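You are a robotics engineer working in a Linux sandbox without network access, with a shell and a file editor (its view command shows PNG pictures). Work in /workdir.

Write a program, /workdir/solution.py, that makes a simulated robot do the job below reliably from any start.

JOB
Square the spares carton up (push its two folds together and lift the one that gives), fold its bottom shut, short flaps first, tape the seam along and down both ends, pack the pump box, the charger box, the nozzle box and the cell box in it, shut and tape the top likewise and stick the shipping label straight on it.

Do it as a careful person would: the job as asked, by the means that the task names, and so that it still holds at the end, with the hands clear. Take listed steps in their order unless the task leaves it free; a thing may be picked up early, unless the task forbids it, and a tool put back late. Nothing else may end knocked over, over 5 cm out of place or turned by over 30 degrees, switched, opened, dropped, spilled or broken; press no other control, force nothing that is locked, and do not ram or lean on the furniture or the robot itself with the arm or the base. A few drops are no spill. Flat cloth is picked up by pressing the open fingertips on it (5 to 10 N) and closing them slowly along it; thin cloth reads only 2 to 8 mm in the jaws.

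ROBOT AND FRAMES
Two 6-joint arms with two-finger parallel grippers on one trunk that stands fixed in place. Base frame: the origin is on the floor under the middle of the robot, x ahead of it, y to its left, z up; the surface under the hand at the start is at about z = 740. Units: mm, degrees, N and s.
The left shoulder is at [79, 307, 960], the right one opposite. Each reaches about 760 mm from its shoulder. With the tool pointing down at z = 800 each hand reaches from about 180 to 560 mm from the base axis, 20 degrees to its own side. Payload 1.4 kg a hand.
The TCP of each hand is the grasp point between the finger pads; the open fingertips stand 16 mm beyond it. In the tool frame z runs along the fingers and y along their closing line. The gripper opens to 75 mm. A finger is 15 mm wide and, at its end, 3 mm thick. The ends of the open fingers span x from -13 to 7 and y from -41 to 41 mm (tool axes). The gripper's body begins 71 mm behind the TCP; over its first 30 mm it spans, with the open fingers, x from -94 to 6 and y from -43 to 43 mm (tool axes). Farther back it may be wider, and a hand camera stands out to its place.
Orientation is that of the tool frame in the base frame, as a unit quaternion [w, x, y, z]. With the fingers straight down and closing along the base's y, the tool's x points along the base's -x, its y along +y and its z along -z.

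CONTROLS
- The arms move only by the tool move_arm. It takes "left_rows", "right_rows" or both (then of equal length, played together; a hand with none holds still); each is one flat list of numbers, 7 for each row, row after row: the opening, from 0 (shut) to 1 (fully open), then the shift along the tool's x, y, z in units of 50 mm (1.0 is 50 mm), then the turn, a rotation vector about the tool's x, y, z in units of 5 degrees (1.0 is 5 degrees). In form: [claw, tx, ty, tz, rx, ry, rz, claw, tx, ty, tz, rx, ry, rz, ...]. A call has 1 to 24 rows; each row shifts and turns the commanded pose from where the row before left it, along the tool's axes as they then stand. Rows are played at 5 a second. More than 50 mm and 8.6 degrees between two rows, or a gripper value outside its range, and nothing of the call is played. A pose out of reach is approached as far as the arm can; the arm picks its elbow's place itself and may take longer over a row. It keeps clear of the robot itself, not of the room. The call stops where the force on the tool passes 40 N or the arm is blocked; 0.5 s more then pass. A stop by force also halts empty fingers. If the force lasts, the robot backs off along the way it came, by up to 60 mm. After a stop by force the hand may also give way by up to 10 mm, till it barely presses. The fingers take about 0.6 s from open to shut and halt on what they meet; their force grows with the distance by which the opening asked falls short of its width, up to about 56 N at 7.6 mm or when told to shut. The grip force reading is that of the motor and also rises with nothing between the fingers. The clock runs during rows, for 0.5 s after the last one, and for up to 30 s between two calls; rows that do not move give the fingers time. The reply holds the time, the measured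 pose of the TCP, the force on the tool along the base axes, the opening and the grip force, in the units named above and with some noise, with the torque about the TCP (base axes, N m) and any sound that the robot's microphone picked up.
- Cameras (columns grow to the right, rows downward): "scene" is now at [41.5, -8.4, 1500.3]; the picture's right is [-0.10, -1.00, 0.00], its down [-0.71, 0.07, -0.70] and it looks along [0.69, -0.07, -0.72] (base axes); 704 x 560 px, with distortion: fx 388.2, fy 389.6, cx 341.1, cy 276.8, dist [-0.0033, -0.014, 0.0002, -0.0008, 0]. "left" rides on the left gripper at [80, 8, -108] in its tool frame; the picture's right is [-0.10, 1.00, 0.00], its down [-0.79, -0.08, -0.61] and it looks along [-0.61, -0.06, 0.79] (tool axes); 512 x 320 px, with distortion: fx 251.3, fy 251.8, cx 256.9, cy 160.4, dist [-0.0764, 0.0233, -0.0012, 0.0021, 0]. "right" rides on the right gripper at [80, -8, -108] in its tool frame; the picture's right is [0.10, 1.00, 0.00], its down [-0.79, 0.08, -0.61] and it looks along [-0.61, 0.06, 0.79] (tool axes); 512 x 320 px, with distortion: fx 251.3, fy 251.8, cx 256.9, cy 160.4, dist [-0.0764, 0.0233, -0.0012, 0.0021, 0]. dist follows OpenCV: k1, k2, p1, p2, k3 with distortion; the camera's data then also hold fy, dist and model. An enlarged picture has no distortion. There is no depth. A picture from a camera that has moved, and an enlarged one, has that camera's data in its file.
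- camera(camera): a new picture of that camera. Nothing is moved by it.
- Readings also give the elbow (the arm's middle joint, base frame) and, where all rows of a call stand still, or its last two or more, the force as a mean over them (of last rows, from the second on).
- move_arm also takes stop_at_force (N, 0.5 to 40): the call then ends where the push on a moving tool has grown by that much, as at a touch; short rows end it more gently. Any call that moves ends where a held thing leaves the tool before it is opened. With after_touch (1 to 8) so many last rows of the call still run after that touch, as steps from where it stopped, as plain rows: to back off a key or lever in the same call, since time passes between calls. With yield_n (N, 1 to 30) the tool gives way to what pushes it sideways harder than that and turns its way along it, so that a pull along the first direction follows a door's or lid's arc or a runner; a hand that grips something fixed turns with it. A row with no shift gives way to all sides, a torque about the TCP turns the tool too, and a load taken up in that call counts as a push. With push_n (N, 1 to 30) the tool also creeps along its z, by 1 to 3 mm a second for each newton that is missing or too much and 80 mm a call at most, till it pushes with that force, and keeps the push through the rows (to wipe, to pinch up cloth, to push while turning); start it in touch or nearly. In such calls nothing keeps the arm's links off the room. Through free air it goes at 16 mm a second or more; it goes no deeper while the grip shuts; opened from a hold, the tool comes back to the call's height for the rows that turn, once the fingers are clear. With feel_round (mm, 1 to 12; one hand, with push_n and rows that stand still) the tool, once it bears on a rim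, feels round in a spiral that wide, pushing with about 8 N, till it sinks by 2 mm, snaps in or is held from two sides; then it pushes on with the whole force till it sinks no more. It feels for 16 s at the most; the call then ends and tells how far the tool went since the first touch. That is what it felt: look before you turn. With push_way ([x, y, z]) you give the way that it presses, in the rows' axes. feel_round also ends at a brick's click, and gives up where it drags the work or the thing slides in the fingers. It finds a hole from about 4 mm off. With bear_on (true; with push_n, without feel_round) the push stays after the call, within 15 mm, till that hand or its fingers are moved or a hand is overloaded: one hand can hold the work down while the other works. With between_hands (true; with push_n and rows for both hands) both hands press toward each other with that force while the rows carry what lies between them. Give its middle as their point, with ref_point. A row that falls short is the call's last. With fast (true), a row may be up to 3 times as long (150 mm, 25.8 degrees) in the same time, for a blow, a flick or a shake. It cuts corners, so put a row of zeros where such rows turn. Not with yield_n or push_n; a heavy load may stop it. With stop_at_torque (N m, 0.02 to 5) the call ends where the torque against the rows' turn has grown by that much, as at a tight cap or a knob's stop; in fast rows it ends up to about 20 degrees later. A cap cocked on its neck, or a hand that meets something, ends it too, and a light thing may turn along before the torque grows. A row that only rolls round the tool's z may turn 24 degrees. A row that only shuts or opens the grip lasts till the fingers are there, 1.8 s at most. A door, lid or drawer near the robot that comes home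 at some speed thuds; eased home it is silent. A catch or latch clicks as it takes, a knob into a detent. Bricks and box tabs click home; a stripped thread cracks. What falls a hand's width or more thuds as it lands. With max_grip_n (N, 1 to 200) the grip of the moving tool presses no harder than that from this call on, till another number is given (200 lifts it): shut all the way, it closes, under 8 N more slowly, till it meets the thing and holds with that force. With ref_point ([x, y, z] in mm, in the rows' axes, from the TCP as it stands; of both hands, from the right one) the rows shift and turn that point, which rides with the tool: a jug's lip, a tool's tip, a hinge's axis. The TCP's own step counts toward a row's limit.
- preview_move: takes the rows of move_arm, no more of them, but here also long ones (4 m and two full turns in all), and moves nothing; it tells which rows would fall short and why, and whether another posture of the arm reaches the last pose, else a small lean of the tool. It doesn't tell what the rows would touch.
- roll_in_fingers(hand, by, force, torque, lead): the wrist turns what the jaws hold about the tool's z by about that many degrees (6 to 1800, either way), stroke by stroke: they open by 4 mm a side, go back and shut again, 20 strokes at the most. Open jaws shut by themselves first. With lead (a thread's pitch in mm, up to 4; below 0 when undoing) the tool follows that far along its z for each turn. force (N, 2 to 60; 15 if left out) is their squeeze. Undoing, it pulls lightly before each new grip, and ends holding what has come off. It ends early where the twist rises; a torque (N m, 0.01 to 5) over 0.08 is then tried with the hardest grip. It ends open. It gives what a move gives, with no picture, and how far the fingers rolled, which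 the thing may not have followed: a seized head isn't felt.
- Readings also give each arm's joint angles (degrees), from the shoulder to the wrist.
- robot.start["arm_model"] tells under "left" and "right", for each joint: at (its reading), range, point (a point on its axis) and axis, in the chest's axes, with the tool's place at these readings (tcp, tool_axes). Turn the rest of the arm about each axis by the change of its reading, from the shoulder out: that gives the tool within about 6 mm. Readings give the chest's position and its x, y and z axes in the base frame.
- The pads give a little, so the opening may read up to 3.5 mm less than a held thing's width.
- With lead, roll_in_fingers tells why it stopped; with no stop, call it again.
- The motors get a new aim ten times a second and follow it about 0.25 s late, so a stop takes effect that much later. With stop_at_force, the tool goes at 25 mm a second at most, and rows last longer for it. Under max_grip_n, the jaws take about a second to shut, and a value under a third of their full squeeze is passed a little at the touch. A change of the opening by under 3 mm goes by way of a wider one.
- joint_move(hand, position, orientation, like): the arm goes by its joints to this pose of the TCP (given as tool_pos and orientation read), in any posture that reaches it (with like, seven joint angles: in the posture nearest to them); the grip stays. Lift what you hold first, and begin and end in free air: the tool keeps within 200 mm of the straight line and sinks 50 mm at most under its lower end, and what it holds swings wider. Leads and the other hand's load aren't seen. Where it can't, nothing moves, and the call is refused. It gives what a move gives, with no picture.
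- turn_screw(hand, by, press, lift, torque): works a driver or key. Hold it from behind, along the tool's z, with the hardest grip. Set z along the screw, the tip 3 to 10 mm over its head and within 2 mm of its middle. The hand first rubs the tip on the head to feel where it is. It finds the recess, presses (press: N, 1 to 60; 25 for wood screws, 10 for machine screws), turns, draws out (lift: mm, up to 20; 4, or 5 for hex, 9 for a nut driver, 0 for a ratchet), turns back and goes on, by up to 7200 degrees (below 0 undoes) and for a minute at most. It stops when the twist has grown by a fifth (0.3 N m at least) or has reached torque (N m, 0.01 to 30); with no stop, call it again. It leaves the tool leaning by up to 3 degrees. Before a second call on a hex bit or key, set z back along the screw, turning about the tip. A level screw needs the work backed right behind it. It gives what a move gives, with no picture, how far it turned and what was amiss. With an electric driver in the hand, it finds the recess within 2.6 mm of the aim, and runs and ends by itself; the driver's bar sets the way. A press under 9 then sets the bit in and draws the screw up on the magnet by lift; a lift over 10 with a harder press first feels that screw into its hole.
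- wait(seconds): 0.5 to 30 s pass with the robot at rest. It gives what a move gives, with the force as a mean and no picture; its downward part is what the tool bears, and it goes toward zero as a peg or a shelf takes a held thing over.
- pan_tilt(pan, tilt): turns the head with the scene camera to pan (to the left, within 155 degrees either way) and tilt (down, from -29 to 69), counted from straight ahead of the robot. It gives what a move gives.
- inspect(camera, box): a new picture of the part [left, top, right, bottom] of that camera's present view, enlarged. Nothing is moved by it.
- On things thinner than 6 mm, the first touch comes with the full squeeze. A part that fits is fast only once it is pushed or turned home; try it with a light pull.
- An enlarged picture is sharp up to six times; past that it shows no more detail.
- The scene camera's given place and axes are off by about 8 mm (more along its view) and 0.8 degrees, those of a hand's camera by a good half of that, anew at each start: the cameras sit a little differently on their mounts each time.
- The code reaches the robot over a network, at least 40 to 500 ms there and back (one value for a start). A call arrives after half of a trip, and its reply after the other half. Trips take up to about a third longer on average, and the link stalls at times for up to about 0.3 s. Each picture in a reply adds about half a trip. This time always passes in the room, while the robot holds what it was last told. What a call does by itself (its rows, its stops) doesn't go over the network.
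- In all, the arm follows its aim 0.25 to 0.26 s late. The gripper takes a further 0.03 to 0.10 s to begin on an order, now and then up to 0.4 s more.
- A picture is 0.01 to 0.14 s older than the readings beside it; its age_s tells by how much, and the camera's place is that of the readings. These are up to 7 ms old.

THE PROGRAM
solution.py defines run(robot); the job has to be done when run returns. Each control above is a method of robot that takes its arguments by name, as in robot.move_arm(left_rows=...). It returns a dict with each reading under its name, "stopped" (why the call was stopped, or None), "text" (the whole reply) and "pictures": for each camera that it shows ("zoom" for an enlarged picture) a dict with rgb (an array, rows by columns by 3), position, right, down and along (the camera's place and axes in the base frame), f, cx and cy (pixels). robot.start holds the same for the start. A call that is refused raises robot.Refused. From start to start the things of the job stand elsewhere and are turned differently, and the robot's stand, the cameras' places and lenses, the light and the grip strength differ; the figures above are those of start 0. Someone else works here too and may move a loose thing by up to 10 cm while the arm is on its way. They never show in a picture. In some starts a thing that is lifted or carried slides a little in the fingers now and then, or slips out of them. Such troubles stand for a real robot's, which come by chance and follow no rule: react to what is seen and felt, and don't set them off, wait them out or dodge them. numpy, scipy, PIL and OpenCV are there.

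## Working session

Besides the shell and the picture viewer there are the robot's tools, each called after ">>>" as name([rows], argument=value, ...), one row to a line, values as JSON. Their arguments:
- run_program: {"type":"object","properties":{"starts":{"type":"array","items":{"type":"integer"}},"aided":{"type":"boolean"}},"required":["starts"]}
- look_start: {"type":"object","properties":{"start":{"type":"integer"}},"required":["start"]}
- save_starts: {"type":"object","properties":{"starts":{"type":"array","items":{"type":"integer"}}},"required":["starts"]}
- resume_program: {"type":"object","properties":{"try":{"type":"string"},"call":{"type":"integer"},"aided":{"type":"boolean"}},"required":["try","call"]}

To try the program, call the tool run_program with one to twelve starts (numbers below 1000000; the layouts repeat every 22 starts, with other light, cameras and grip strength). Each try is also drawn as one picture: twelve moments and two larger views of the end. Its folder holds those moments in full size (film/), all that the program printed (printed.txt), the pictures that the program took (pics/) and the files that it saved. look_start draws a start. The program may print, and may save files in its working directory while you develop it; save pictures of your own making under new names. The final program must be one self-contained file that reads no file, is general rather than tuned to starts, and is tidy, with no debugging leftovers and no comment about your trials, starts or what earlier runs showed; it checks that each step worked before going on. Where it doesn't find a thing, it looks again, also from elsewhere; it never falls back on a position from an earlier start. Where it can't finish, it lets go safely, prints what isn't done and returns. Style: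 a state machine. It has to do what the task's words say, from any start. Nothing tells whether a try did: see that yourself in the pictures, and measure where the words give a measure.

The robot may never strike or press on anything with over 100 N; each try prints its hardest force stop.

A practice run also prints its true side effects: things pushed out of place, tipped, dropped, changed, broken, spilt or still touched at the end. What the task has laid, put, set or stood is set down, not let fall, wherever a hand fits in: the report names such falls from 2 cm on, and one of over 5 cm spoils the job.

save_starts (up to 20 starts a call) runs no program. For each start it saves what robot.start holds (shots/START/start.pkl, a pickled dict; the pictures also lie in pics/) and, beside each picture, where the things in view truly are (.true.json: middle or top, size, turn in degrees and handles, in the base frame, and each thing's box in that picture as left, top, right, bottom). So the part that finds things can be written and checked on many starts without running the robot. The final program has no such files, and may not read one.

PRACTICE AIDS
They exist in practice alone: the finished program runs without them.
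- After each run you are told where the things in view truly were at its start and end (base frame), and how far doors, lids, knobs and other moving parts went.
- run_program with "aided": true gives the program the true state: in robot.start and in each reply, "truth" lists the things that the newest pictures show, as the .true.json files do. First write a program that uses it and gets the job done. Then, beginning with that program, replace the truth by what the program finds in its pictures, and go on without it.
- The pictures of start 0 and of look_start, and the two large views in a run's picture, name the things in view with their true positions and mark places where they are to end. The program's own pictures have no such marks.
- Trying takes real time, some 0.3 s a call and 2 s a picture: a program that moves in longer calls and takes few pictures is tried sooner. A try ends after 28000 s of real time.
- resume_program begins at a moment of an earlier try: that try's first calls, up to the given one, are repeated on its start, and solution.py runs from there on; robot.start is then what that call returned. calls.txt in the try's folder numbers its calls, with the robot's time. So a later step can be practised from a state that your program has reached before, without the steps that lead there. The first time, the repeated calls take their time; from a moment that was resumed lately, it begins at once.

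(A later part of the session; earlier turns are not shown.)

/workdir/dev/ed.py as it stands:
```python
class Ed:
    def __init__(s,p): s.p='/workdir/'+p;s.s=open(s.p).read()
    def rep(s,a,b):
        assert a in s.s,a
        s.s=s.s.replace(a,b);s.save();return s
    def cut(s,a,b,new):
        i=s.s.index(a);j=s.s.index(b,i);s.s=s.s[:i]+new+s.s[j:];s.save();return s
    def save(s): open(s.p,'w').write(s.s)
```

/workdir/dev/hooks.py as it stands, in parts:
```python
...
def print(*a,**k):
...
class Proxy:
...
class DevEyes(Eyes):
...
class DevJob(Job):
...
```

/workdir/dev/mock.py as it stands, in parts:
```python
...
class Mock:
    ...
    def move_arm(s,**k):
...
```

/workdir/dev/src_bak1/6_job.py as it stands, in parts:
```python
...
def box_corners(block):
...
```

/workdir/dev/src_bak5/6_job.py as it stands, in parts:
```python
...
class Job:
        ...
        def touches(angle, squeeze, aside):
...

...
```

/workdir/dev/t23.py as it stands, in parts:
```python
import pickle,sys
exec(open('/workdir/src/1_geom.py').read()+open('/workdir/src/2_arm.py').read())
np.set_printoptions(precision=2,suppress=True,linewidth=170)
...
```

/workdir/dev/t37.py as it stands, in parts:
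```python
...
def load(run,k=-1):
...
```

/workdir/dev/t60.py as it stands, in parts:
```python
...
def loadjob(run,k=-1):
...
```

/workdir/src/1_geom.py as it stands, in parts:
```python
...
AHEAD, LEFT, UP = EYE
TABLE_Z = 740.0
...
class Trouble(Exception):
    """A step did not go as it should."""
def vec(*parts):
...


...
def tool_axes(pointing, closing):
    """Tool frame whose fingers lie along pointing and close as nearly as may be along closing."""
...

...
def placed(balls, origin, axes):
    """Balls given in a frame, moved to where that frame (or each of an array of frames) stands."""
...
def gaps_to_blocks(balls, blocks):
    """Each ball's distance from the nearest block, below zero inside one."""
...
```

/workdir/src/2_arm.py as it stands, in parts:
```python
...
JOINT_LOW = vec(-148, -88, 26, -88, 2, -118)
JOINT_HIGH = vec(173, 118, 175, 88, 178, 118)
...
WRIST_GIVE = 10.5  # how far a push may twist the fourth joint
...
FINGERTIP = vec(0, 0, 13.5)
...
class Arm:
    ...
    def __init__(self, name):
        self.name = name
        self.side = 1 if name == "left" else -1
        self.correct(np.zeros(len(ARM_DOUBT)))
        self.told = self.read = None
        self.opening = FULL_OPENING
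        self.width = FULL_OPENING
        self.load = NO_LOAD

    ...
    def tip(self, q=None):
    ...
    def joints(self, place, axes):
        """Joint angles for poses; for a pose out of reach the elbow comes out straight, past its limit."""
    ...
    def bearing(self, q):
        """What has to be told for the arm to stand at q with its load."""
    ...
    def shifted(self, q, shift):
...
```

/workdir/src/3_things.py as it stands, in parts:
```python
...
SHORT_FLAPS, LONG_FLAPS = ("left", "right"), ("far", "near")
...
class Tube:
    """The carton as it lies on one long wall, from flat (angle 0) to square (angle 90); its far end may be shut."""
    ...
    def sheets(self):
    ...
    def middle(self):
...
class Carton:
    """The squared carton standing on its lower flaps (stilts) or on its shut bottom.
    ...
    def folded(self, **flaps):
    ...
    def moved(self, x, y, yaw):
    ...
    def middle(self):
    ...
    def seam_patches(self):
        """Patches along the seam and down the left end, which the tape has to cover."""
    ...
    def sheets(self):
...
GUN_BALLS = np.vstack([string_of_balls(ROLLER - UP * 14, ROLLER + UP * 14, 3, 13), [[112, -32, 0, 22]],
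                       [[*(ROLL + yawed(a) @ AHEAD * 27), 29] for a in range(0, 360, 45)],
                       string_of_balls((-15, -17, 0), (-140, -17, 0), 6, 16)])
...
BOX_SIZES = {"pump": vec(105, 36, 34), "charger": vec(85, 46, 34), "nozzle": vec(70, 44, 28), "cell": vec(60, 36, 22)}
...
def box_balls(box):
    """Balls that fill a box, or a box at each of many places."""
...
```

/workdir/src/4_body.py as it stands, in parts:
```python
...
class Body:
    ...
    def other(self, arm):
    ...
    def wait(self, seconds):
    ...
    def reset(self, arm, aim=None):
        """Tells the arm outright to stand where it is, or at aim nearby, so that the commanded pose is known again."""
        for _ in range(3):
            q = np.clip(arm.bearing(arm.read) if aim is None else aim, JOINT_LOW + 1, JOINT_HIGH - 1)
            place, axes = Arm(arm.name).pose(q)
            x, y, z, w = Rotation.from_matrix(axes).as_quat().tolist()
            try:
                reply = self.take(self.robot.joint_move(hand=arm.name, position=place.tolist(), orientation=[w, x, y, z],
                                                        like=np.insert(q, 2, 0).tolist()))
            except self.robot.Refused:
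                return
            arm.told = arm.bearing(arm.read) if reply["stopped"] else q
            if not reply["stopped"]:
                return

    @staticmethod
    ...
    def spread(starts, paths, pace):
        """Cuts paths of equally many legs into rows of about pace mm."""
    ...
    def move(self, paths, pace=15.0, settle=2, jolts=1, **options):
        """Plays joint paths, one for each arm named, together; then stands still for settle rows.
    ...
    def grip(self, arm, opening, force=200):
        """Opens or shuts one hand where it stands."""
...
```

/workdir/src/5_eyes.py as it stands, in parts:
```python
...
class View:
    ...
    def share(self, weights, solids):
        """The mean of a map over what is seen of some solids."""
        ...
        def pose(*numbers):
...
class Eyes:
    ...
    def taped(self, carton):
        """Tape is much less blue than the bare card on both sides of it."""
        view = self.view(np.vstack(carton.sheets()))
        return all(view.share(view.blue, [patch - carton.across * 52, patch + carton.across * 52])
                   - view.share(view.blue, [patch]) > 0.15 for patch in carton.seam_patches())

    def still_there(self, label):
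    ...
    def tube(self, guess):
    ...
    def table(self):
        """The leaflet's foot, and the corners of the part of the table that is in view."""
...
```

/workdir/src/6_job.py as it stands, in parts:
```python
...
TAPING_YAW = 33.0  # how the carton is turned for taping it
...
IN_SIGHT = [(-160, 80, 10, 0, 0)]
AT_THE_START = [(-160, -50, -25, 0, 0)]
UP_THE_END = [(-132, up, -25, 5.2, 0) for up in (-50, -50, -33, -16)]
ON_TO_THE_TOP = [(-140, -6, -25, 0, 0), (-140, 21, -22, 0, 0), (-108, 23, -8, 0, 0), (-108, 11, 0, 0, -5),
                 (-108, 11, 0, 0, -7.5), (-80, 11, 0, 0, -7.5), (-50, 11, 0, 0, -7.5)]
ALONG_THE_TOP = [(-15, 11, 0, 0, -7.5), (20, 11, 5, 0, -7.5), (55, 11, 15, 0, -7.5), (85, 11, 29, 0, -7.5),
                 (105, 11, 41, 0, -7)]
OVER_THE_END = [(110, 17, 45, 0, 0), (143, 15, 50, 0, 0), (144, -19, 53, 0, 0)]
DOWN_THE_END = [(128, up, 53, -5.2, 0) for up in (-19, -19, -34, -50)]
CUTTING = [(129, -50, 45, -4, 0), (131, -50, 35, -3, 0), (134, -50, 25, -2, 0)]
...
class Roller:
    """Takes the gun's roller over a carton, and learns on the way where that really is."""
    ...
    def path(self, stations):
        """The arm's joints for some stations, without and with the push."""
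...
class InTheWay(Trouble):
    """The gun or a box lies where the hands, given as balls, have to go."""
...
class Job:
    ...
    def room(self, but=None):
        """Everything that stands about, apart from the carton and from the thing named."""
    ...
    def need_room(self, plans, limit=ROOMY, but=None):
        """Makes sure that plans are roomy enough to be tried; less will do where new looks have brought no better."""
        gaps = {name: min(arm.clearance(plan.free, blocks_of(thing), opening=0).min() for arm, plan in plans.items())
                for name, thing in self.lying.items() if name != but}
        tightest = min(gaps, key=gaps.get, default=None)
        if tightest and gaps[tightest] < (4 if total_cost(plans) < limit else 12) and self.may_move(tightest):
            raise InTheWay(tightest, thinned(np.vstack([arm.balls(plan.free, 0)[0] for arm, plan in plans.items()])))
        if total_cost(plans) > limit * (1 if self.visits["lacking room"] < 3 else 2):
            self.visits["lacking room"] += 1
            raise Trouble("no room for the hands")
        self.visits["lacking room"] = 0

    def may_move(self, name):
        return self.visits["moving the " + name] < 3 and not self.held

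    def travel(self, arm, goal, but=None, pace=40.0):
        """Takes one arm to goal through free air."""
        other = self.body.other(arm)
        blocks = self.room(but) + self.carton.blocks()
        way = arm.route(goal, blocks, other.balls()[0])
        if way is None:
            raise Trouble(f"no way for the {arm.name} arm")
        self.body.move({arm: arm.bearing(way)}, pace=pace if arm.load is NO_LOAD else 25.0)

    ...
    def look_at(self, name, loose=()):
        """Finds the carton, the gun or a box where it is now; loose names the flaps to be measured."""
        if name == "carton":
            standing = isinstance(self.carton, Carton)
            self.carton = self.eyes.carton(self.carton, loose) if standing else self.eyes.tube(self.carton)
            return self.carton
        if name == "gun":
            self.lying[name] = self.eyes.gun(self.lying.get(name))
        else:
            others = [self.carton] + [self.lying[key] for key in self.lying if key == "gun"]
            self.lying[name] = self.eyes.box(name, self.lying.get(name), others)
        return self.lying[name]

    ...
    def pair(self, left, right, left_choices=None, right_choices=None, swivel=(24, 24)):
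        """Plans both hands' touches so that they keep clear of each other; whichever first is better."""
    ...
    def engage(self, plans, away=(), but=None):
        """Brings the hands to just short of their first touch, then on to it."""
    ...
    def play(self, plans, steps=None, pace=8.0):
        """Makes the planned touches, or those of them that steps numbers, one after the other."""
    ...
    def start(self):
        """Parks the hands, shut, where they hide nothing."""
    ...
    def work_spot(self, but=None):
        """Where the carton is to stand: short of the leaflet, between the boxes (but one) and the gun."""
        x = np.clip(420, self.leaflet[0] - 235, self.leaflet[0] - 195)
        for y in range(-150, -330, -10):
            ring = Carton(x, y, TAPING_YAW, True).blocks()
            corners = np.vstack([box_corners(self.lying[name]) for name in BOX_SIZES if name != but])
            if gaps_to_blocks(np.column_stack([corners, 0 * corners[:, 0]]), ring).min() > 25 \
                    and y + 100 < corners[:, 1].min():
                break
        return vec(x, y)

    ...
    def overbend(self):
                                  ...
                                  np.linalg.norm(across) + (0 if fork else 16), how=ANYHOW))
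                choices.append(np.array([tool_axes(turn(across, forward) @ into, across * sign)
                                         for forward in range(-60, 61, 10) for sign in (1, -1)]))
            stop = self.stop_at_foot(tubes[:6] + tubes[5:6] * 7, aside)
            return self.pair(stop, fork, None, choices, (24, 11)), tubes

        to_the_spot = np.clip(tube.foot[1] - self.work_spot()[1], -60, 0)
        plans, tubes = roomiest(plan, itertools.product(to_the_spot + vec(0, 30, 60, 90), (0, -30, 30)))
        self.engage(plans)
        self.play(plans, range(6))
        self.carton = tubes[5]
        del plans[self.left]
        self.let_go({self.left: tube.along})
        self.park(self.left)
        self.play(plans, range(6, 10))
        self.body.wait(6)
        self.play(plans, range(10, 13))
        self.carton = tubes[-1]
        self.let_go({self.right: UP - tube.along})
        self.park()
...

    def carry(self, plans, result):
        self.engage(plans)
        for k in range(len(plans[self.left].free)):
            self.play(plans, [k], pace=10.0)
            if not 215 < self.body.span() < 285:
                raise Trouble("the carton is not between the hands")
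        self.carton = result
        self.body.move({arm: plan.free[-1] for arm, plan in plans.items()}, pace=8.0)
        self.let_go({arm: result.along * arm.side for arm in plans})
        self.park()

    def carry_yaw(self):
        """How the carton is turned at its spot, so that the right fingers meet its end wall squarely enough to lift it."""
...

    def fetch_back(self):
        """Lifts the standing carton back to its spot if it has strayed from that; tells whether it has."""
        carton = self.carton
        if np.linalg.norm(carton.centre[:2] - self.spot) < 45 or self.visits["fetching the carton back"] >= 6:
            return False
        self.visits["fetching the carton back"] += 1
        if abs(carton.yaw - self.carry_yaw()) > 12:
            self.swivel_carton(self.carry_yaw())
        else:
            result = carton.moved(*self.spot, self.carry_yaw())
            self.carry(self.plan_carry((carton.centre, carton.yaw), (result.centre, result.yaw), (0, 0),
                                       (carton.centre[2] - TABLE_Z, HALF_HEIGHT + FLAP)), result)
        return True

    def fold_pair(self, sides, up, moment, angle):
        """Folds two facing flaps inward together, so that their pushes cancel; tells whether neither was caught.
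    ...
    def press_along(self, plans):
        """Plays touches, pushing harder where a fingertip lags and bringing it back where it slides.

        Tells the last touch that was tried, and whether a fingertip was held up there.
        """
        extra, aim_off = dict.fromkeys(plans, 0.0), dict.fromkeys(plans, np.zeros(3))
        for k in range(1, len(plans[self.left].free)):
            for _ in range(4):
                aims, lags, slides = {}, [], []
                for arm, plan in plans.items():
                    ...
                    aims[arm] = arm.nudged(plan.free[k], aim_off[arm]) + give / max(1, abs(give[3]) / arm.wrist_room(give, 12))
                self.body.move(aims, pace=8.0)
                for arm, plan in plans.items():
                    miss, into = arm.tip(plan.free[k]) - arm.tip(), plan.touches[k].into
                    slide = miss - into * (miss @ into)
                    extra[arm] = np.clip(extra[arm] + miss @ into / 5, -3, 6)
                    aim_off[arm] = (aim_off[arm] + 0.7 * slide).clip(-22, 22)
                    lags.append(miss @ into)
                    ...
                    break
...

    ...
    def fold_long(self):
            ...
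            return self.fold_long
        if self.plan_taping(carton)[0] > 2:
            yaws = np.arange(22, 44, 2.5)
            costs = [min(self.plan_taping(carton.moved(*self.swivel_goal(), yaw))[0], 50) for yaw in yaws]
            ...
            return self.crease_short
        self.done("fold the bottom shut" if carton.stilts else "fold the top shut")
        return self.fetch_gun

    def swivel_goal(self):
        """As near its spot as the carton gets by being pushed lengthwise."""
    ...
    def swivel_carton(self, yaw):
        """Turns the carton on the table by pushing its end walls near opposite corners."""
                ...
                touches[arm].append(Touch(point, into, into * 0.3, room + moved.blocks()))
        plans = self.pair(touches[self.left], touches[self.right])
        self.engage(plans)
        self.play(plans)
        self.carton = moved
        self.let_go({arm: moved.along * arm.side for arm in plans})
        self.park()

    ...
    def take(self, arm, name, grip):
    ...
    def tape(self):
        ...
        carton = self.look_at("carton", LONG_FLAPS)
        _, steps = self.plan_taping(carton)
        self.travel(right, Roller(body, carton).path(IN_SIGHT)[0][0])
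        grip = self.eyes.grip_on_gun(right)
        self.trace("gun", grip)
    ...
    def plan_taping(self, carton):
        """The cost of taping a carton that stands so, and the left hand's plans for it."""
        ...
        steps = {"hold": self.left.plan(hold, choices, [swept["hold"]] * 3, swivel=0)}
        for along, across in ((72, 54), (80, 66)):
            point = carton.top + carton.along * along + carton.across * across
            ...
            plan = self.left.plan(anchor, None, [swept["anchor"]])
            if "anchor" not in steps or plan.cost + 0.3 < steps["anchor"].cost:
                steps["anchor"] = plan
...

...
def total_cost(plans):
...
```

```bash
cd /workdir; export OMP_NUM_THREADS=1 OPENBLAS_NUM_THREADS=1; cat > dev/exp_other.py <<'E'
def run(robot):
    P=Proxy(robot);job=DevJob(P);job.eyes=DevEyes(job.body);b=job.body;L,R=b.arms;B=builtins.print
    job.start()
    def show(w):
        b.wait(1);B(w,'L tip',L.tip(),'told',L.tip(L.told),'R tip',R.tip(),'told',R.tip(R.told))
    show('parked')
    for a,y in((L,-20),(R,-420)):
        q=a.joints(vec(430,y if a is R else -130,800)-tool_axes(-UP,LEFT)@FINGERTIP,tool_axes(-UP,LEFT))
        if a is L: ql=q
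        else: qr=q
        b.move({a:a.shifted(q,UP*100)},pace=30);b.move({a:q})
    show('above')
    b.move({L:L.shifted(ql,-UP*100)});show('left presses')
    b.reset(R,qr);show('after right joint_move')
    b.move({L:L.shifted(ql,UP*0)});show('left back')
    b.reset(L,ql);b.move({L:L.shifted(ql,-UP*100)});show('left presses')
    r=b.take(P.move_arm(right_rows=[0,0,0,.3,0,0,0]*10,stop_at_force=2));B(r['stopped']);show('after right stop')
    b.move({L:L.shifted(ql,UP*0)});show('left back')
E
python dev/build.py x=exp_other.py; cat > /tmp/a.py <<'E'
exec(open('/workdir/dev/t60.py').read().split("\nif __name__=='__main__':\n    job")[0])
import builtins,time
job=loadjob('101_start229',('tape',0));P=builtins.print
c0=job.carton;R=job.right
ST=IN_SIGHT + AT_THE_START + UP_THE_END + ON_TO_THE_TOP+ALONG_THE_TOP + OVER_THE_END + DOWN_THE_END + CUTTING
for x,y in ((488,-189),(465,-189),(445,-189),(465,-215),(445,-150),(420,-150)):
  o=[]
  for yaw in (31,33,35,37,39):
    carton=c0.moved(x,y,yaw);cost,steps=job.plan_taping(carton)
    free,pr=Roller(job.body, carton).path(ST);m=np.minimum(np.minimum(free,pr)-JOINT_LOW,JOINT_HIGH-np.maximum(free,pr));k,j=np.unravel_index(m.argmin(),m.shape)
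    o.append('%d: r%.1f a%.1f (s%d J%d %.0f)'%(yaw,min(99,cost-total_cost(steps)),steps['anchor'].cost,k,j+1,m.min()))
  P(x,y,*o)
E
python /tmp/a.py
```

```text
488 -189 31: r0.1 a45.3 (s2 J5 22) 33: r0.1 a13.3 (s7 J3 20) 35: r0.3 a5.8 (s7 J3 11) 37: r99.0 a2.5 (s7 J3 -6) 39: r99.0 a1.1 (s6 J3 -12)
465 -189 31: r0.1 a19.1 (s2 J5 21) 33: r0.1 a7.4 (s2 J5 20) 35: r0.1 a2.9 (s2 J5 19) 37: r0.2 a1.0 (s2 J5 18) 39: r0.4 a1.0 (s7 J3 9)
445 -189 31: r0.1 a9.3 (s2 J5 20) 33: r0.1 a3.5 (s2 J5 19) 35: r0.2 a1.2 (s2 J5 18) 37: r0.2 a1.1 (s2 J5 17) 39: r0.2 a0.5 (s2 J5 16)
465 -215 31: r0.1 a8.1 (s2 J5 19) 33: r0.2 a3.2 (s2 J5 17) 35: r0.2 a1.8 (s7 J3 15) 37: r1.2 a1.0 (s7 J3 4) 39: r99.0 a1.1 (s7 J3 -12)
445 -150 31: r0.1 a29.6 (s2 J5 24) 33: r0.1 a10.2 (s2 J5 23) 35: r0.1 a3.4 (s2 J5 22) 37: r0.1 a1.5 (s2 J5 20) 39: r0.1 a0.8 (s2 J5 19)
420 -150 31: r0.1 a10.0 (s2 J5 23) 33: r0.1 a3.5 (s2 J5 22) 35: r0.1 a1.5 (s2 J5 21) 37: r0.1 a0.8 (s2 J5 19) 39: r0.1 a0.8 (s2 J5 18)
```

>>> run_program(starts=[0], aided=true)

```text
start 0: the program ran to its end; ended at 50 s after 28 calls; force stops 1, the hardest at 40 N; side effects: none; picture: runs/103_start0/film.png
truly, at the start (base frame, mm): spares carton middle [475.0, -250.0, 742.0], turned -90.0 degrees; pump box middle [453.0, 39.0, 757.0], turned 179.0 degrees; spares carton inside top [430.0, -250.0, 828.0], turned -90.0 degrees; charger box middle [632.0, 42.0, 757.0], turned -110.0 degrees; nozzle box middle [601.0, -76.0, 754.0], turned -162.0 degrees; cell box middle [438.0, -69.0, 751.0], turned 41.0 degrees; shipping label middle [715.0, -40.0, 815.0], turned -90.0 degrees; folded teal t-shirt middle [357.0, 296.0, 769.0], turned -89.0 degrees; spares carton left bottom flap middle [385.0, -215.0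, 749.0], turned to 0.0 degrees (shut 90.0, open 0.0); spares carton front bottom flap middle [381.0, -250.0, 742.0], turned to 0.0 degrees (shut 90.0, open 0.0); folded teal t-shirt middle [365.0, 287.0, 749.0], turned -91.0 degrees; spares carton left wall middle [475.0, -215.0, 749.0], turned to 2.0 degrees (shut 90.0, open 0.0); spares carton back bottom flap middle [381.0, -420.0, 752.0], turned to 0.0 degrees (shut 90.0, open 0.0); spares carton back wall middle [475.0, -420.0, 752.0], turned to 178.0 degrees (shut 90.0, open 0.0); spares carton left top flap middle [565.0, -215.0, 749.0], turned to 0.0 degrees (shut 90.0, open 0.0); spares carton front top flap middle [569.0, -250.0, 742.0], turned to 0.0 degrees (shut 90.0, open 0.0)
truly, at the end (base frame, mm): spares carton middle [475.0, -250.0, 742.0], turned -90.0 degrees; pump box middle [453.0, 39.0, 757.0], turned 179.0 degrees; spares carton inside top [430.0, -250.0, 828.0], turned -90.0 degrees; charger box middle [632.0, 42.0, 757.0], turned -110.0 degrees; nozzle box middle [601.0, -76.0, 754.0], turned -162.0 degrees; cell box middle [438.0, -69.0, 751.0], turned 41.0 degrees; shipping label middle [715.0, -40.0, 815.0], turned -90.0 degrees; spares carton back wall middle [475.0, -420.0, 752.0], turned to 178.0 degrees (shut 90.0, open 0.0); spares carton back bottom flap middle [381.0, -420.0, 752.0], turned to 0.0 degrees (shut 90.0, open 0.0); spares carton back top flap middle [569.0, -420.0, 752.0], turned to 0.0 degrees (shut 90.0, open 0.0); spares carton left bottom flap middle [385.0, -215.0, 749.0], turned to 0.0 degrees (shut 90.0, open 0.0); spares carton front bottom flap middle [381.0, -250.0, 742.0], turned to 0.0 degrees (shut 90.0, open 0.0); spares carton left wall middle [475.0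, -215.0, 749.0], turned to 2.0 degrees (shut 90.0, open 0.0); spares carton front top flap middle [569.0, -250.0, 742.0], turned to 0.0 degrees (shut 90.0, open 0.0); spares carton left top flap middle [565.0, -215.0, 749.0], turned to 0.0 degrees (shut 90.0, open 0.0); red tape gun middle [544.0, -656.0, 769.0], turned 10.0 degrees
truly, parts that move: spares carton left bottom flap turns from 90 (shut) to 0 (open) degrees: 0 at the start, 0 to 0 on the way, 0 at the end; spares carton front bottom flap turns from 90 (shut) to 0 (open) degrees: 0 at the start, 0 to 0 on the way, 0 at the end; spares carton left wall turns from 90 (shut) to 0 (open) degrees: 2 at the start, 2 to 2 on the way, 2 at the end; spares carton back bottom flap turns from 90 (shut) to 0 (open) degrees: 0 at the start, 0 to 0 on the way, 0 at the end; spares carton back wall turns from 90 (shut) to 0 (open) degrees: 178 at the start, 178 to 178 on the way, 178 at the end; spares carton left top flap turns from 90 (shut) to 0 (open) degrees: 0 at the start, 0 to 0 on the way, 0 at the end; spares carton front top flap turns from 90 (shut) to 0 (open) degrees: 0 at the start, 0 to 0 on the way, 0 at the end; spares carton back top flap turns from 90 (shut) to 0 (open) degrees: 0 at the start, 0 to 0 on the way, 0 at the end
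parked L tip [ 155.5  654.4 1003.6] told [ 155.1  654.7 1003. ] R tip [ 155.  -655.8 1003.1] told [ 155.1 -654.7 1003. ]
above L tip [350.8 -48.2 745.3] told [347.5 -44.4 746.7] R tip [ 431.3 -419.6  801.8] told [ 430. -420.  800.]
left presses L tip [355.4 -54.8 741.4] told [383.3 -81.5 689. ] R tip [ 431.3 -419.6  801.8] told [ 430. -420.  800.]
after right joint_move L tip [355.7 -55.1 741.3] told [383.3 -81.5 689. ] R tip [ 431.1 -420.3  801.8] told [ 430. -420.  800.]
left back L tip [356.5 -55.4 745.1] told [347.5 -44.4 746.7] R tip [ 431.1 -420.3  801.8] told [ 430. -420.  800.]
left presses L tip [355.7 -54.4 741.2] told [383.3 -81.5 689. ] R tip [ 431.1 -420.3  801.8] told [ 430. -420.  800.]
stopped in row 1 (right hand): the force on the tool changed by as much as was asked; the commanded pose now lies on the row's line, as far along as the tool got
after right stop L tip [355.7 -55.1 746.2] told [383.3 -81.5 689. ] R tip [ 431.1 -420.3  801.8] told [ 430. -420.  800.]
left back L tip [357.3 -54.2 745.6] told [347.5 -44.4 746.7] R tip [ 431.1 -420.3  801.8] told [ 430. -420.  800.]
```

```bash
cd /workdir; export OMP_NUM_THREADS=1 OPENBLAS_NUM_THREADS=1; for f in runs/095_*/log.txt runs/101_*/log.txt runs/096*/log.txt; do echo $f $(grep -o "table \[.*\] \[[^]]*\]" $f | tail -1 | cut -c1-80); done | awk '{gsub(/[][]/," ");print $1,$3,$6,$3-$6}' | cut -c6- | column -c 200; sed -n '/== fold_short/,/== fold_long/p' runs/101_start229/log.txt | grep -v "left the tool" | cut -c1-140 | head -12
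```

```text
== fold_short 531   see carton [ 465.2 -190.5] yaw 4.5 l 3 r -1 f 0 n 0 err [ 8 -8 -1  3 -1  0  0]
  plan fold_pair l 0.10 (-79,8)-(-78,45) r 0.17 (67,21)-(72,65)
== fold_short 588   see carton [ 467.2 -192.6] yaw 3.9 l 66 r 67 f 0 n 0 err [ 8 -7  0  0  2  0  0]
== crease_short 588   see carton [ 467.2 -192.6] yaw 3.9 l 65 r 67 f 0 n 0 err [ 8 -7  0 -1  2  0  0]
  plan crease_short l 0.11 (-52,54)-(-52,54)
== crease_short 642   see carton [ 466.8 -219.1] yaw 5.1 l 93 r 63 f 0 n 0 err [ 7 -7  0 -5 -1  0  0]
  plan crease_short r 0.11 (56,54)-(56,54)
== crease_short 678   see carton [ 484.8 -212.1] yaw -4.4 l 91 r 90 f 0 n 0 err [ 7 -6  0 -1 -1  0  0]
== fold_long 678   see carton [ 484.3 -212. ] yaw -4.5 l 91 r 90 f -1 n 0 err [ 7 -6 -1 -1 -1 -1  0]bash: column: command not found
```

```bash
cd /workdir; sed -n '/def move/,/def grip/p' dev/src_bak7/4_body.py; grep -n "reset\|unsure\|astray" dev/src_bak7/6_job.py | head; for f in runs/095_*/log.txt runs/101_*/log.txt; do echo -n "$f $(grep -c 'left the tool' $f) "; grep -o "table \[[^]]*\] \[[^]]*\]" $f | tail -1 | tr -d '[]' | awk '{print $2,$5,$2-$5}'; done | cut -c6-
```

```text
    def move(self, paths, pace=15.0, settle=2, jolts=1, **options):
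        """Plays joint paths, one for each arm named, together; then stands still for settle rows.

        It goes on after as many stops by force as jolts says.
        """
        paths = {arm: np.clip(np.reshape(path, (-1, 6)), JOINT_LOW + 0.3, JOINT_HIGH - 0.3)
                 for arm, path in paths.items()}
        left_over = self.spread({arm: arm.told for arm in paths}, paths, pace)
        left_over = {arm: np.vstack([joints] + [joints[-1]] * settle) for arm, joints in left_over.items()}
        while len(next(iter(left_over.values()))):
            rows = {arm.name + "_rows": self.rows(arm, joints[:24], arm.opening).ravel().tolist()
                    for arm, joints in left_over.items()}
            reply = self.take(self.robot.move_arm(**rows, **options))
            for arm, joints in left_over.items():
                arm.told = arm.read if reply["stopped"] else joints[:24][-1]
            if any(arm.width < arm.load.width - 6 for arm in self.arms):
                raise Trouble("what a hand held has slipped from it")
            if reply["stopped"]:
                jolts -= "left the tool" not in reply["stopped"]
                if jolts < 0:
                    raise Trouble(reply["stopped"])
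                row = int(reply["stopped"].split("row")[1].split()[0].strip(":,"))
                rest = {arm: joints[min(row, len(joints) - 1):] for arm, joints in left_over.items()}
                left_over = self.spread({arm: arm.told for arm in paths}, rest, pace + 1)
            elif "out of reach" in reply["text"]:
                for arm in paths:
                    self.reset(arm)
                jolts -= 1
                if jolts < 0 or max(map(float, re.findall(r"short by ([\d.]+) mm", reply["text"])), default=0) > 12:
                    raise Trouble("a pose was out of reach")
                rest = {arm: joints[min(23, len(joints) - 1):] for arm, joints in left_over.items()}
                left_over = self.spread({arm: arm.told for arm in paths}, rest, pace + 1)
            else:
                left_over = {arm: joints[24:] for arm, joints in left_over.items()}

    def grip(self, arm, opening, force=200):
150:            self.body.reset(arm)
305:            self.body.reset(arm)
095_start1/log.txt 0 585.1 243.1 342
095_start16/log.txt 7 642.2 294.2 348
095_start18/log.txt 3 585.6 241.6 344
095_start19/log.txt 3 573.5 225.5 348
095_start20/log.txt 1 638.9 286.9 352
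095_start4/log.txt 8 534.9 192.9 342
095_start5/log.txt 4 678.7 334.7 344
095_start8/log.txt 0 647.7 281.7 366
095_start9/log.txt 5 709.8 351.8 358
101_start222/log.txt 0 642.4 296.4 346
101_start224/log.txt 1 534.6 194.6 340
101_start225/log.txt 3 681. 337. 344
101_start228/log.txt 105 649.6 281.6 368
101_start229/log.txt 8 709.5 349.5 360
101_start236/log.txt 3 638.9 292.9 346
101_start239/log.txt 2 580.5 230.5 350
101_start240/log.txt 23 640.6 290.6 350
```

```bash
cd /workdir; export OMP_NUM_THREADS=1 OPENBLAS_NUM_THREADS=1
python - <<'E'
import sys,re;sys.path.insert(0,'dev')
from ed import Ed
e=Ed('src/4_body.py')
e.cut('    def move(self, paths','    def grip(self','''    def move(self, paths, pace=15.0, settle=2, jolts=1, **options):
        """Plays joint paths, one for each arm named, together; then stands still for settle rows.

        It goes on after as many stops as jolts says. Rows in which a pinch slides or the arm falls a little short
        are tried a few times and then left out.
        """
        paths = {arm: np.clip(np.reshape(path, (-1, 6)), JOINT_LOW + 0.3, JOINT_HIGH - 0.3)
                 for arm, path in paths.items()}
        left_over = self.spread({arm: arm.told for arm in paths}, paths, pace)
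        left_over = {arm: np.vstack([joints] + [joints[-1]] * settle) for arm, joints in left_over.items()}
        tries = 0
        while len(next(iter(left_over.values()))):
            rows = {arm.name + "_rows": self.rows(arm, joints[:24], arm.opening).ravel().tolist()
                    for arm, joints in left_over.items()}
            reply = self.take(self.robot.move_arm(**rows, **options))
            arrived = self.keep_track({arm: joints[:24][-1] for arm, joints in left_over.items()}, reply)
            if any(arm.width < arm.load.width - 6 for arm in self.arms):
                raise Trouble("what a hand held has slipped from it")
            if arrived:
                left_over = {arm: joints[24:] for arm, joints in left_over.items()}
                continue
            stopped, tries = reply["stopped"] or "", tries + 1
            jolts -= bool(stopped) and "left the tool" not in stopped
            if jolts < 0 or max(map(float, re.findall(r"short by ([\\d.]+) mm", reply["text"])), default=0) > 12:
                raise Trouble(stopped or "a pose was out of reach")
            row = max(map(int, re.findall(r"in row (\\d+)", stopped)), default=23)
            rest = {arm: joints[min(row, len(joints) - 1) if tries < 4 else 24:] for arm, joints in left_over.items()}
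            left_over = self.spread({arm: arm.told for arm in paths}, rest, pace + 1)

    def keep_track(self, aims, reply):
        """Finds out what the arms are told after a call; tells whether they have got to their aims.

        A stop sets the commanded poses of both arms to where they were just then.
        """
        stopped = reply["stopped"] or ""
        if "left the tool" in stopped:
            for arm in self.arms:
                arm.told, arm.unsure = arm.read, True
            return False
        # A wrist whose zero is far off counts as blocked although it has arrived.
        arrived = "blocked" in stopped and all(np.abs(arm.read - aim).max() < WRIST_GIVE + 1 for arm, aim in aims.items())
        for arm in self.arms:
            if stopped and arm not in aims:
                self.reset(arm, arm.told)
        for arm, aim in aims.items():
            arm.told = arm.bearing(arm.read) if stopped else aim
            if stopped or "out of reach" in reply["text"]:
                self.reset(arm, aim if arrived else None)
        return arrived or not stopped and "out of reach" not in reply["text"]

''')
e.rep('''            arm.told = arm.bearing(arm.read) if reply["stopped"] else q
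            if not reply["stopped"]:
                return
''','''            arm.told, arm.unsure = arm.bearing(arm.read) if reply["stopped"] else q, bool(reply["stopped"])
            if not arm.unsure:
                return
''')
e=Ed('src/2_arm.py')
e.rep('''        self.told = self.read = None
''','''        self.told = self.read = None
        self.unsure = True  # whether what it is told is known only roughly
''')
e=Ed('src/6_job.py')
e.rep('''        other = self.body.other(arm)
        blocks = self.room(but) + self.carton.blocks()
''','''        other = self.body.other(arm)
        blocks = self.room(but) + self.carton.blocks()
        if arm.unsure:
            self.body.reset(arm)
''')
e.rep('''            raise Trouble("no room for the hands")
        self.visits["lacking room"] = 0
''','''            raise Trouble("no room for the hands")

    def need_floor(self, carton):
        """Makes sure that nothing lies where the carton is to come."""
        for name, thing in self.lying.items():
            balls = placed(GUN_BALLS, thing.centre, thing.axes) if name == "gun" else box_balls(thing)
            if gaps_to_blocks(balls, carton.blocks()).min() < 10 and self.may_move(name):
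                raise InTheWay(name, vec(*carton.middle()[:2], TABLE_Z, 165)[None])
''')
e.rep('''            standing = isinstance(self.carton, Carton)
            self.carton = self.eyes.carton(self.carton, loose) if standing else self.eyes.tube(self.carton)
''','''            standing = isinstance(self.carton, Carton)
            self.carton = self.eyes.carton(self.carton, loose) if standing else self.eyes.tube(self.carton)
''')
e.cut('''        x = np.clip(420, self.leaflet[0] - 235''','''        return vec(x, y)''','''        nearest = np.clip(self.table[0, 0] + 110, self.leaflet[0] - 255, self.leaflet[0] - 225)
        x = np.clip(420, nearest, self.leaflet[0] - 195)
        corners = np.vstack([box_corners(self.lying[name]) for name in BOX_SIZES if name != but])
        for y in range(-150, -330, -10):
            poses = [Tube(x, y, 0, 90, shut=True)] + [Carton(x, y, yaw, True) for yaw in (0, TAPING_YAW / 2, TAPING_YAW)]
            blocks = [block for pose in poses for block in pose.blocks()]
            if gaps_to_blocks(np.insert(corners, 3, 0, 1), blocks).min() > 22 and y + 100 < corners[:, 1].min():
                break
''')
e.rep('''    def carry(self, plans, result):
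        self.engage(plans)''','''    def carry(self, plans, result):
        self.need_floor(result)
        self.engage(plans)''')
e.rep('''    def fetch_back(self):
        """Lifts the standing carton back to its spot if it has strayed from that; tells whether it has."""
        carton = self.carton
        if np.linalg.norm(carton.centre[:2] - self.spot) < 45 or''','''    def fetch_back(self, leeway=45):
        """Lifts the standing carton back to its spot if it has strayed from that; tells whether it has."""
        carton = self.carton
        if np.linalg.norm(carton.centre[:2] - self.spot) < leeway or''')
e.rep('''        self.engage(plans)
        done, caught = self.press_along(plans)
''','''        self.engage(plans)
        self.carton = carton.folded(**{side: max(carton.flaps[side], 0.6 * angle) for side in ups})
        done, caught = self.press_along(plans)
''')
e.rep('''                self.body.move(aims, pace=8.0)
                for arm, plan in plans.items():
                    miss, into''','''                try:
                    self.body.move(aims, pace=8.0)
                except Trouble:
                    return k, True
                for arm, plan in plans.items():
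                    miss, into''')
e.cut('''        if self.plan_taping(carton)[0] > 2:
            yaws''','''        self.done("fold the bottom shut"''','''        cost = self.plan_taping(carton)[0]
        if cost > 2:
            yaws = np.arange(22, 44, 2.0)
            costs = [min(self.plan_taping(carton.moved(*self.swivel_goal(), yaw))[0], 20) for yaw in yaws]
            best = 1 + np.convolve(costs, (1, 2, 1), "valid").argmin()
            if costs[best] > 4 and self.fetch_back(15):
                return self.fold_long
            if abs(yaws[best] - carton.yaw) > (3 if cost < 5 else 0.5) + self.visits["fold_long"] / 6:
                self.swivel_carton(yaws[best])
                return self.fold_long
        if min(carton.flaps[side] for side in LONG_FLAPS) < 38:
            caught = not self.fold_pair(LONG_FLAPS, 64, 0.52, 84)
            self.visits["catching a long flap"] += caught
            if not caught or self.visits["catching a long flap"] % 2:
                return self.fold_long
            print("a long flap catches on a short one")
            self.look_at("carton", LONG_FLAPS)
            self.swivel_carton(self.carry_yaw())
            self.carton = self.carton.folded(**dict.fromkeys(SHORT_FLAPS, 66))
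            return self.crease_short
''')
e.rep('''        plans = self.pair(touches[self.left], touches[self.right])
        self.engage(plans)
        self.play(plans)
        self.carton = moved''','''        plans = self.pair(touches[self.left], touches[self.right])
        self.need_floor(moved)
        self.engage(plans)
        self.play(plans)
        self.carton = moved''')
e.rep('''        _, steps = self.plan_taping(carton)
''','''        _, steps = self.plan_taping(carton)
        self.need_room({left: steps["anchor"]})
''')
e.rep('for along, across in ((72, 54), (80, 66)):','for along, across in ((72, 54), (80, 66), (98, 73)):')
e.rep('''if "anchor" not in steps or plan.cost + 0.3 < steps["anchor"].cost:''','''if "anchor" not in steps or plan.cost + along / 80 - 0.7 < steps["anchor"].cost:''')
e=Ed('src/5_eyes.py')
e.rep('''        """Tape is much less blue than the bare card on both sides of it."""
        view = self.view(np.vstack(carton.sheets()))
        return all(view.share(view.blue, [patch - carton.across * 52, patch + carton.across * 52])
                   - view.share(view.blue, [patch]) > 0.15 for patch in carton.seam_patches())
''','''        """Tape is much less blue than the bare card on both sides of it; on the end, seen aslant, it is paler."""
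        view = self.view(np.vstack(carton.sheets()))
        *top, end = (view.share(view.blue, [patch - carton.across * 52, patch + carton.across * 52])
                     - view.share(view.blue, [patch]) for patch in carton.seam_patches())
        return min(top) > 0.15 and end > 0.045
''')
E
grep -h "  tape \[" runs/09*/log.txt runs/101*/log.txt | awk '{print $NF}' | tr -d ']' | sort -n | tr '\n' ' '; grep -n "unsure\|reset(" src/*.py | cut -c1-140
```

```text
-1. -1. -0.3 -0.3 -0.3 -0.2 -0.2          0.2 0.3 0.4 0.4 0.5 0.5 0.6 0.6 0.8 0.9 0.9 1. 1. 1. 1. 1. 1. 1. 1. 1. 1. 1. 1. 1. 1. 1. 1. 8.5 8.9 10.3 11.3 11.8 12.6 13.3 29.8 43.6 44.6 45.2 45.5 47.1 47.9 56.8 56.8 src/2_arm.py:54:        self.unsure = True  # whether what it is told is known only roughly
src/4_body.py:32:    def reset(self, arm, aim=None):
src/4_body.py:43:            arm.told, arm.unsure = arm.bearing(arm.read) if reply["stopped"] else q, bool(reply["stopped"])
src/4_body.py:44:            if not arm.unsure:
src/4_body.py:108:                arm.told, arm.unsure = arm.read, True
src/4_body.py:114:                self.reset(arm, arm.told)
src/4_body.py:118:                self.reset(arm, aim if arrived else None)
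src/6_job.py:153:            self.body.reset(arm)
src/6_job.py:206:        if arm.unsure:
src/6_job.py:207:            self.body.reset(arm)
src/6_job.py:312:            self.body.reset(arm)
```

```bash
cd /workdir && ls && wc -l src/* && cat src/4_body.py
```

```text
__pycache__
dev
log.txt
pics
runs
shots
solution.py
src
start0
   120 src/1_geom.py
   274 src/2_arm.py
   249 src/3_things.py
   136 src/4_body.py
   507 src/5_eyes.py
  1356 src/6_job.py
  2642 total
# ---------------------------------------------------------------------------------------------- moving

class Body:
    """Sends joint paths to the robot and keeps its readings."""

    def __init__(self, robot):
        self.robot = robot
        self.left, self.right = self.arms = Arm("left"), Arm("right")
        self.sounds = ""
        self.take(robot.start)
        for arm in self.arms:
            arm.told = arm.read

    def other(self, arm):
        return self.right if arm is self.left else self.left

    def span(self):
        """How far the two hands' fingertips are apart."""
        return np.linalg.norm(self.left.tip() - self.right.tip())

    def take(self, reply):
        for arm in self.arms:
            if arm.name + "_joint angles" in reply:
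                arm.read = np.delete(np.array(reply[arm.name + "_joint angles"], float), 2)
                arm.width = reply[arm.name + "_grip_width"]
        self.sounds += str(reply.get("heard") or "")
        return reply

    def wait(self, seconds):
        self.take(self.robot.wait(seconds=seconds))

    def reset(self, arm, aim=None):
        """Tells the arm outright to stand where it is, or at aim nearby, so that the commanded pose is known again."""
        for _ in range(3):
            q = np.clip(arm.bearing(arm.read) if aim is None else aim, JOINT_LOW + 1, JOINT_HIGH - 1)
            place, axes = Arm(arm.name).pose(q)
            x, y, z, w = Rotation.from_matrix(axes).as_quat().tolist()
            try:
                reply = self.take(self.robot.joint_move(hand=arm.name, position=place.tolist(), orientation=[w, x, y, z],
                                                        like=np.insert(q, 2, 0).tolist()))
            except self.robot.Refused:
                return
            arm.told, arm.unsure = arm.bearing(arm.read) if reply["stopped"] else q, bool(reply["stopped"])
            if not arm.unsure:
                return

    @staticmethod
    def rows(arm, joints, opening):
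        """move_arm's rows that take the arm's commanded pose through these joint angles."""
        places, axes = Arm(arm.name).pose(np.vstack([arm.told, joints]))
        shifts = np.einsum("ni,nij->nj", np.diff(places, axis=0), axes[:-1]) / 50
        swings = rotation_vector(np.swapaxes(axes[:-1], 1, 2) @ axes[1:]) / 5
        return np.column_stack([np.full(len(shifts), opening / FULL_OPENING), shifts, swings])

    @staticmethod
    def spread(starts, paths, pace):
        """Cuts paths of equally many legs into rows of about pace mm."""
        rows = {arm: [] for arm in paths}
        for k in range(len(next(iter(paths.values())))):
            legs = {arm: (path[k - 1] if k else starts[arm], path[k]) for arm, path in paths.items()}
            count = 1
            for arm, (a, b) in legs.items():
                places, axes = arm.pose(np.linspace(a, b, 9))
                shift = np.linalg.norm(np.diff(places, axis=0), axis=1).max()
                swing = np.linalg.norm(rotation_vector(np.swapaxes(axes[:-1], 1, 2) @ axes[1:]), axis=1).max()
                count = max(count, math.ceil(8 * max(shift / pace, swing / min(8.0, pace / 3))))
            for arm, (a, b) in legs.items():
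                rows[arm].extend(np.linspace(a, b, count + 1)[1:])
        return {arm: np.array(joints) for arm, joints in rows.items()}

    def move(self, paths, pace=15.0, settle=2, jolts=1, **options):
        """Plays joint paths, one for each arm named, together; then stands still for settle rows.

        It goes on after as many stops as jolts says. Rows in which a pinch slides or the arm falls a little short
        are tried a few times and then left out.
        """
        paths = {arm: np.clip(np.reshape(path, (-1, 6)), JOINT_LOW + 0.3, JOINT_HIGH - 0.3)
                 for arm, path in paths.items()}
        left_over = self.spread({arm: arm.told for arm in paths}, paths, pace)
        left_over = {arm: np.vstack([joints] + [joints[-1]] * settle) for arm, joints in left_over.items()}
        tries = 0
        while len(next(iter(left_over.values()))):
            rows = {arm.name + "_rows": self.rows(arm, joints[:24], arm.opening).ravel().tolist()
                    for arm, joints in left_over.items()}
            reply = self.take(self.robot.move_arm(**rows, **options))
            arrived = self.keep_track({arm: joints[:24][-1] for arm, joints in left_over.items()}, reply)
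            if any(arm.width < arm.load.width - 6 for arm in self.arms):
                raise Trouble("what a hand held has slipped from it")
            if arrived:
                left_over = {arm: joints[24:] for arm, joints in left_over.items()}
                continue
            stopped, tries = reply["stopped"] or "", tries + 1
            jolts -= bool(stopped) and "left the tool" not in stopped
            if jolts < 0 or max(map(float, re.findall(r"short by ([\d.]+) mm", reply["text"])), default=0) > 12:
                raise Trouble(stopped or "a pose was out of reach")
            row = max(map(int, re.findall(r"in row (\d+)", stopped)), default=23)
            rest = {arm: joints[min(row, len(joints) - 1) if tries < 4 else 24:] for arm, joints in left_over.items()}
            left_over = self.spread({arm: arm.told for arm in paths}, rest, pace + 1)

    def keep_track(self, aims, reply):
        """Finds out what the arms are told after a call; tells whether they have got to their aims.

        A stop sets the commanded poses of both arms to where they were just then.
        """
        stopped = reply["stopped"] or ""
        if "left the tool" in stopped:
            for arm in self.arms:
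                arm.told, arm.unsure = arm.read, True
            return False
        # A wrist whose zero is far off counts as blocked although it has arrived.
        arrived = "blocked" in stopped and all(np.abs(arm.read - aim).max() < WRIST_GIVE + 1 for arm, aim in aims.items())
        for arm in self.arms:
            if stopped and arm not in aims:
                self.reset(arm, arm.told)
        for arm, aim in aims.items():
            arm.told = arm.bearing(arm.read) if stopped else aim
            if stopped or "out of reach" in reply["text"]:
                self.reset(arm, aim if arrived else None)
        return arrived or not stopped and "out of reach" not in reply["text"]

    def grip(self, arm, opening, force=200):
        """Opens or shuts one hand where it stands."""
        arm.opening = opening
        self.move({arm: arm.told}, settle=6 if force < 200 else 4, max_grip_n=force)

    def trim(self, arm, q, rounds=2):
        """Goes to q in free air and takes out the sag of the joints; tells how far off it had to aim."""
        self.move({arm: arm.bearing(q)})
        for _ in range(rounds):
            miss = arm.pose(q)[0] - arm.pose()[0]
            if np.linalg.norm(miss) < 1.5:
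                break
            self.move({arm: arm.shifted(arm.told, miss.clip(-12, 12))})
        return arm.pose(arm.told)[0] - arm.pose(arm.bearing(q))[0]
```

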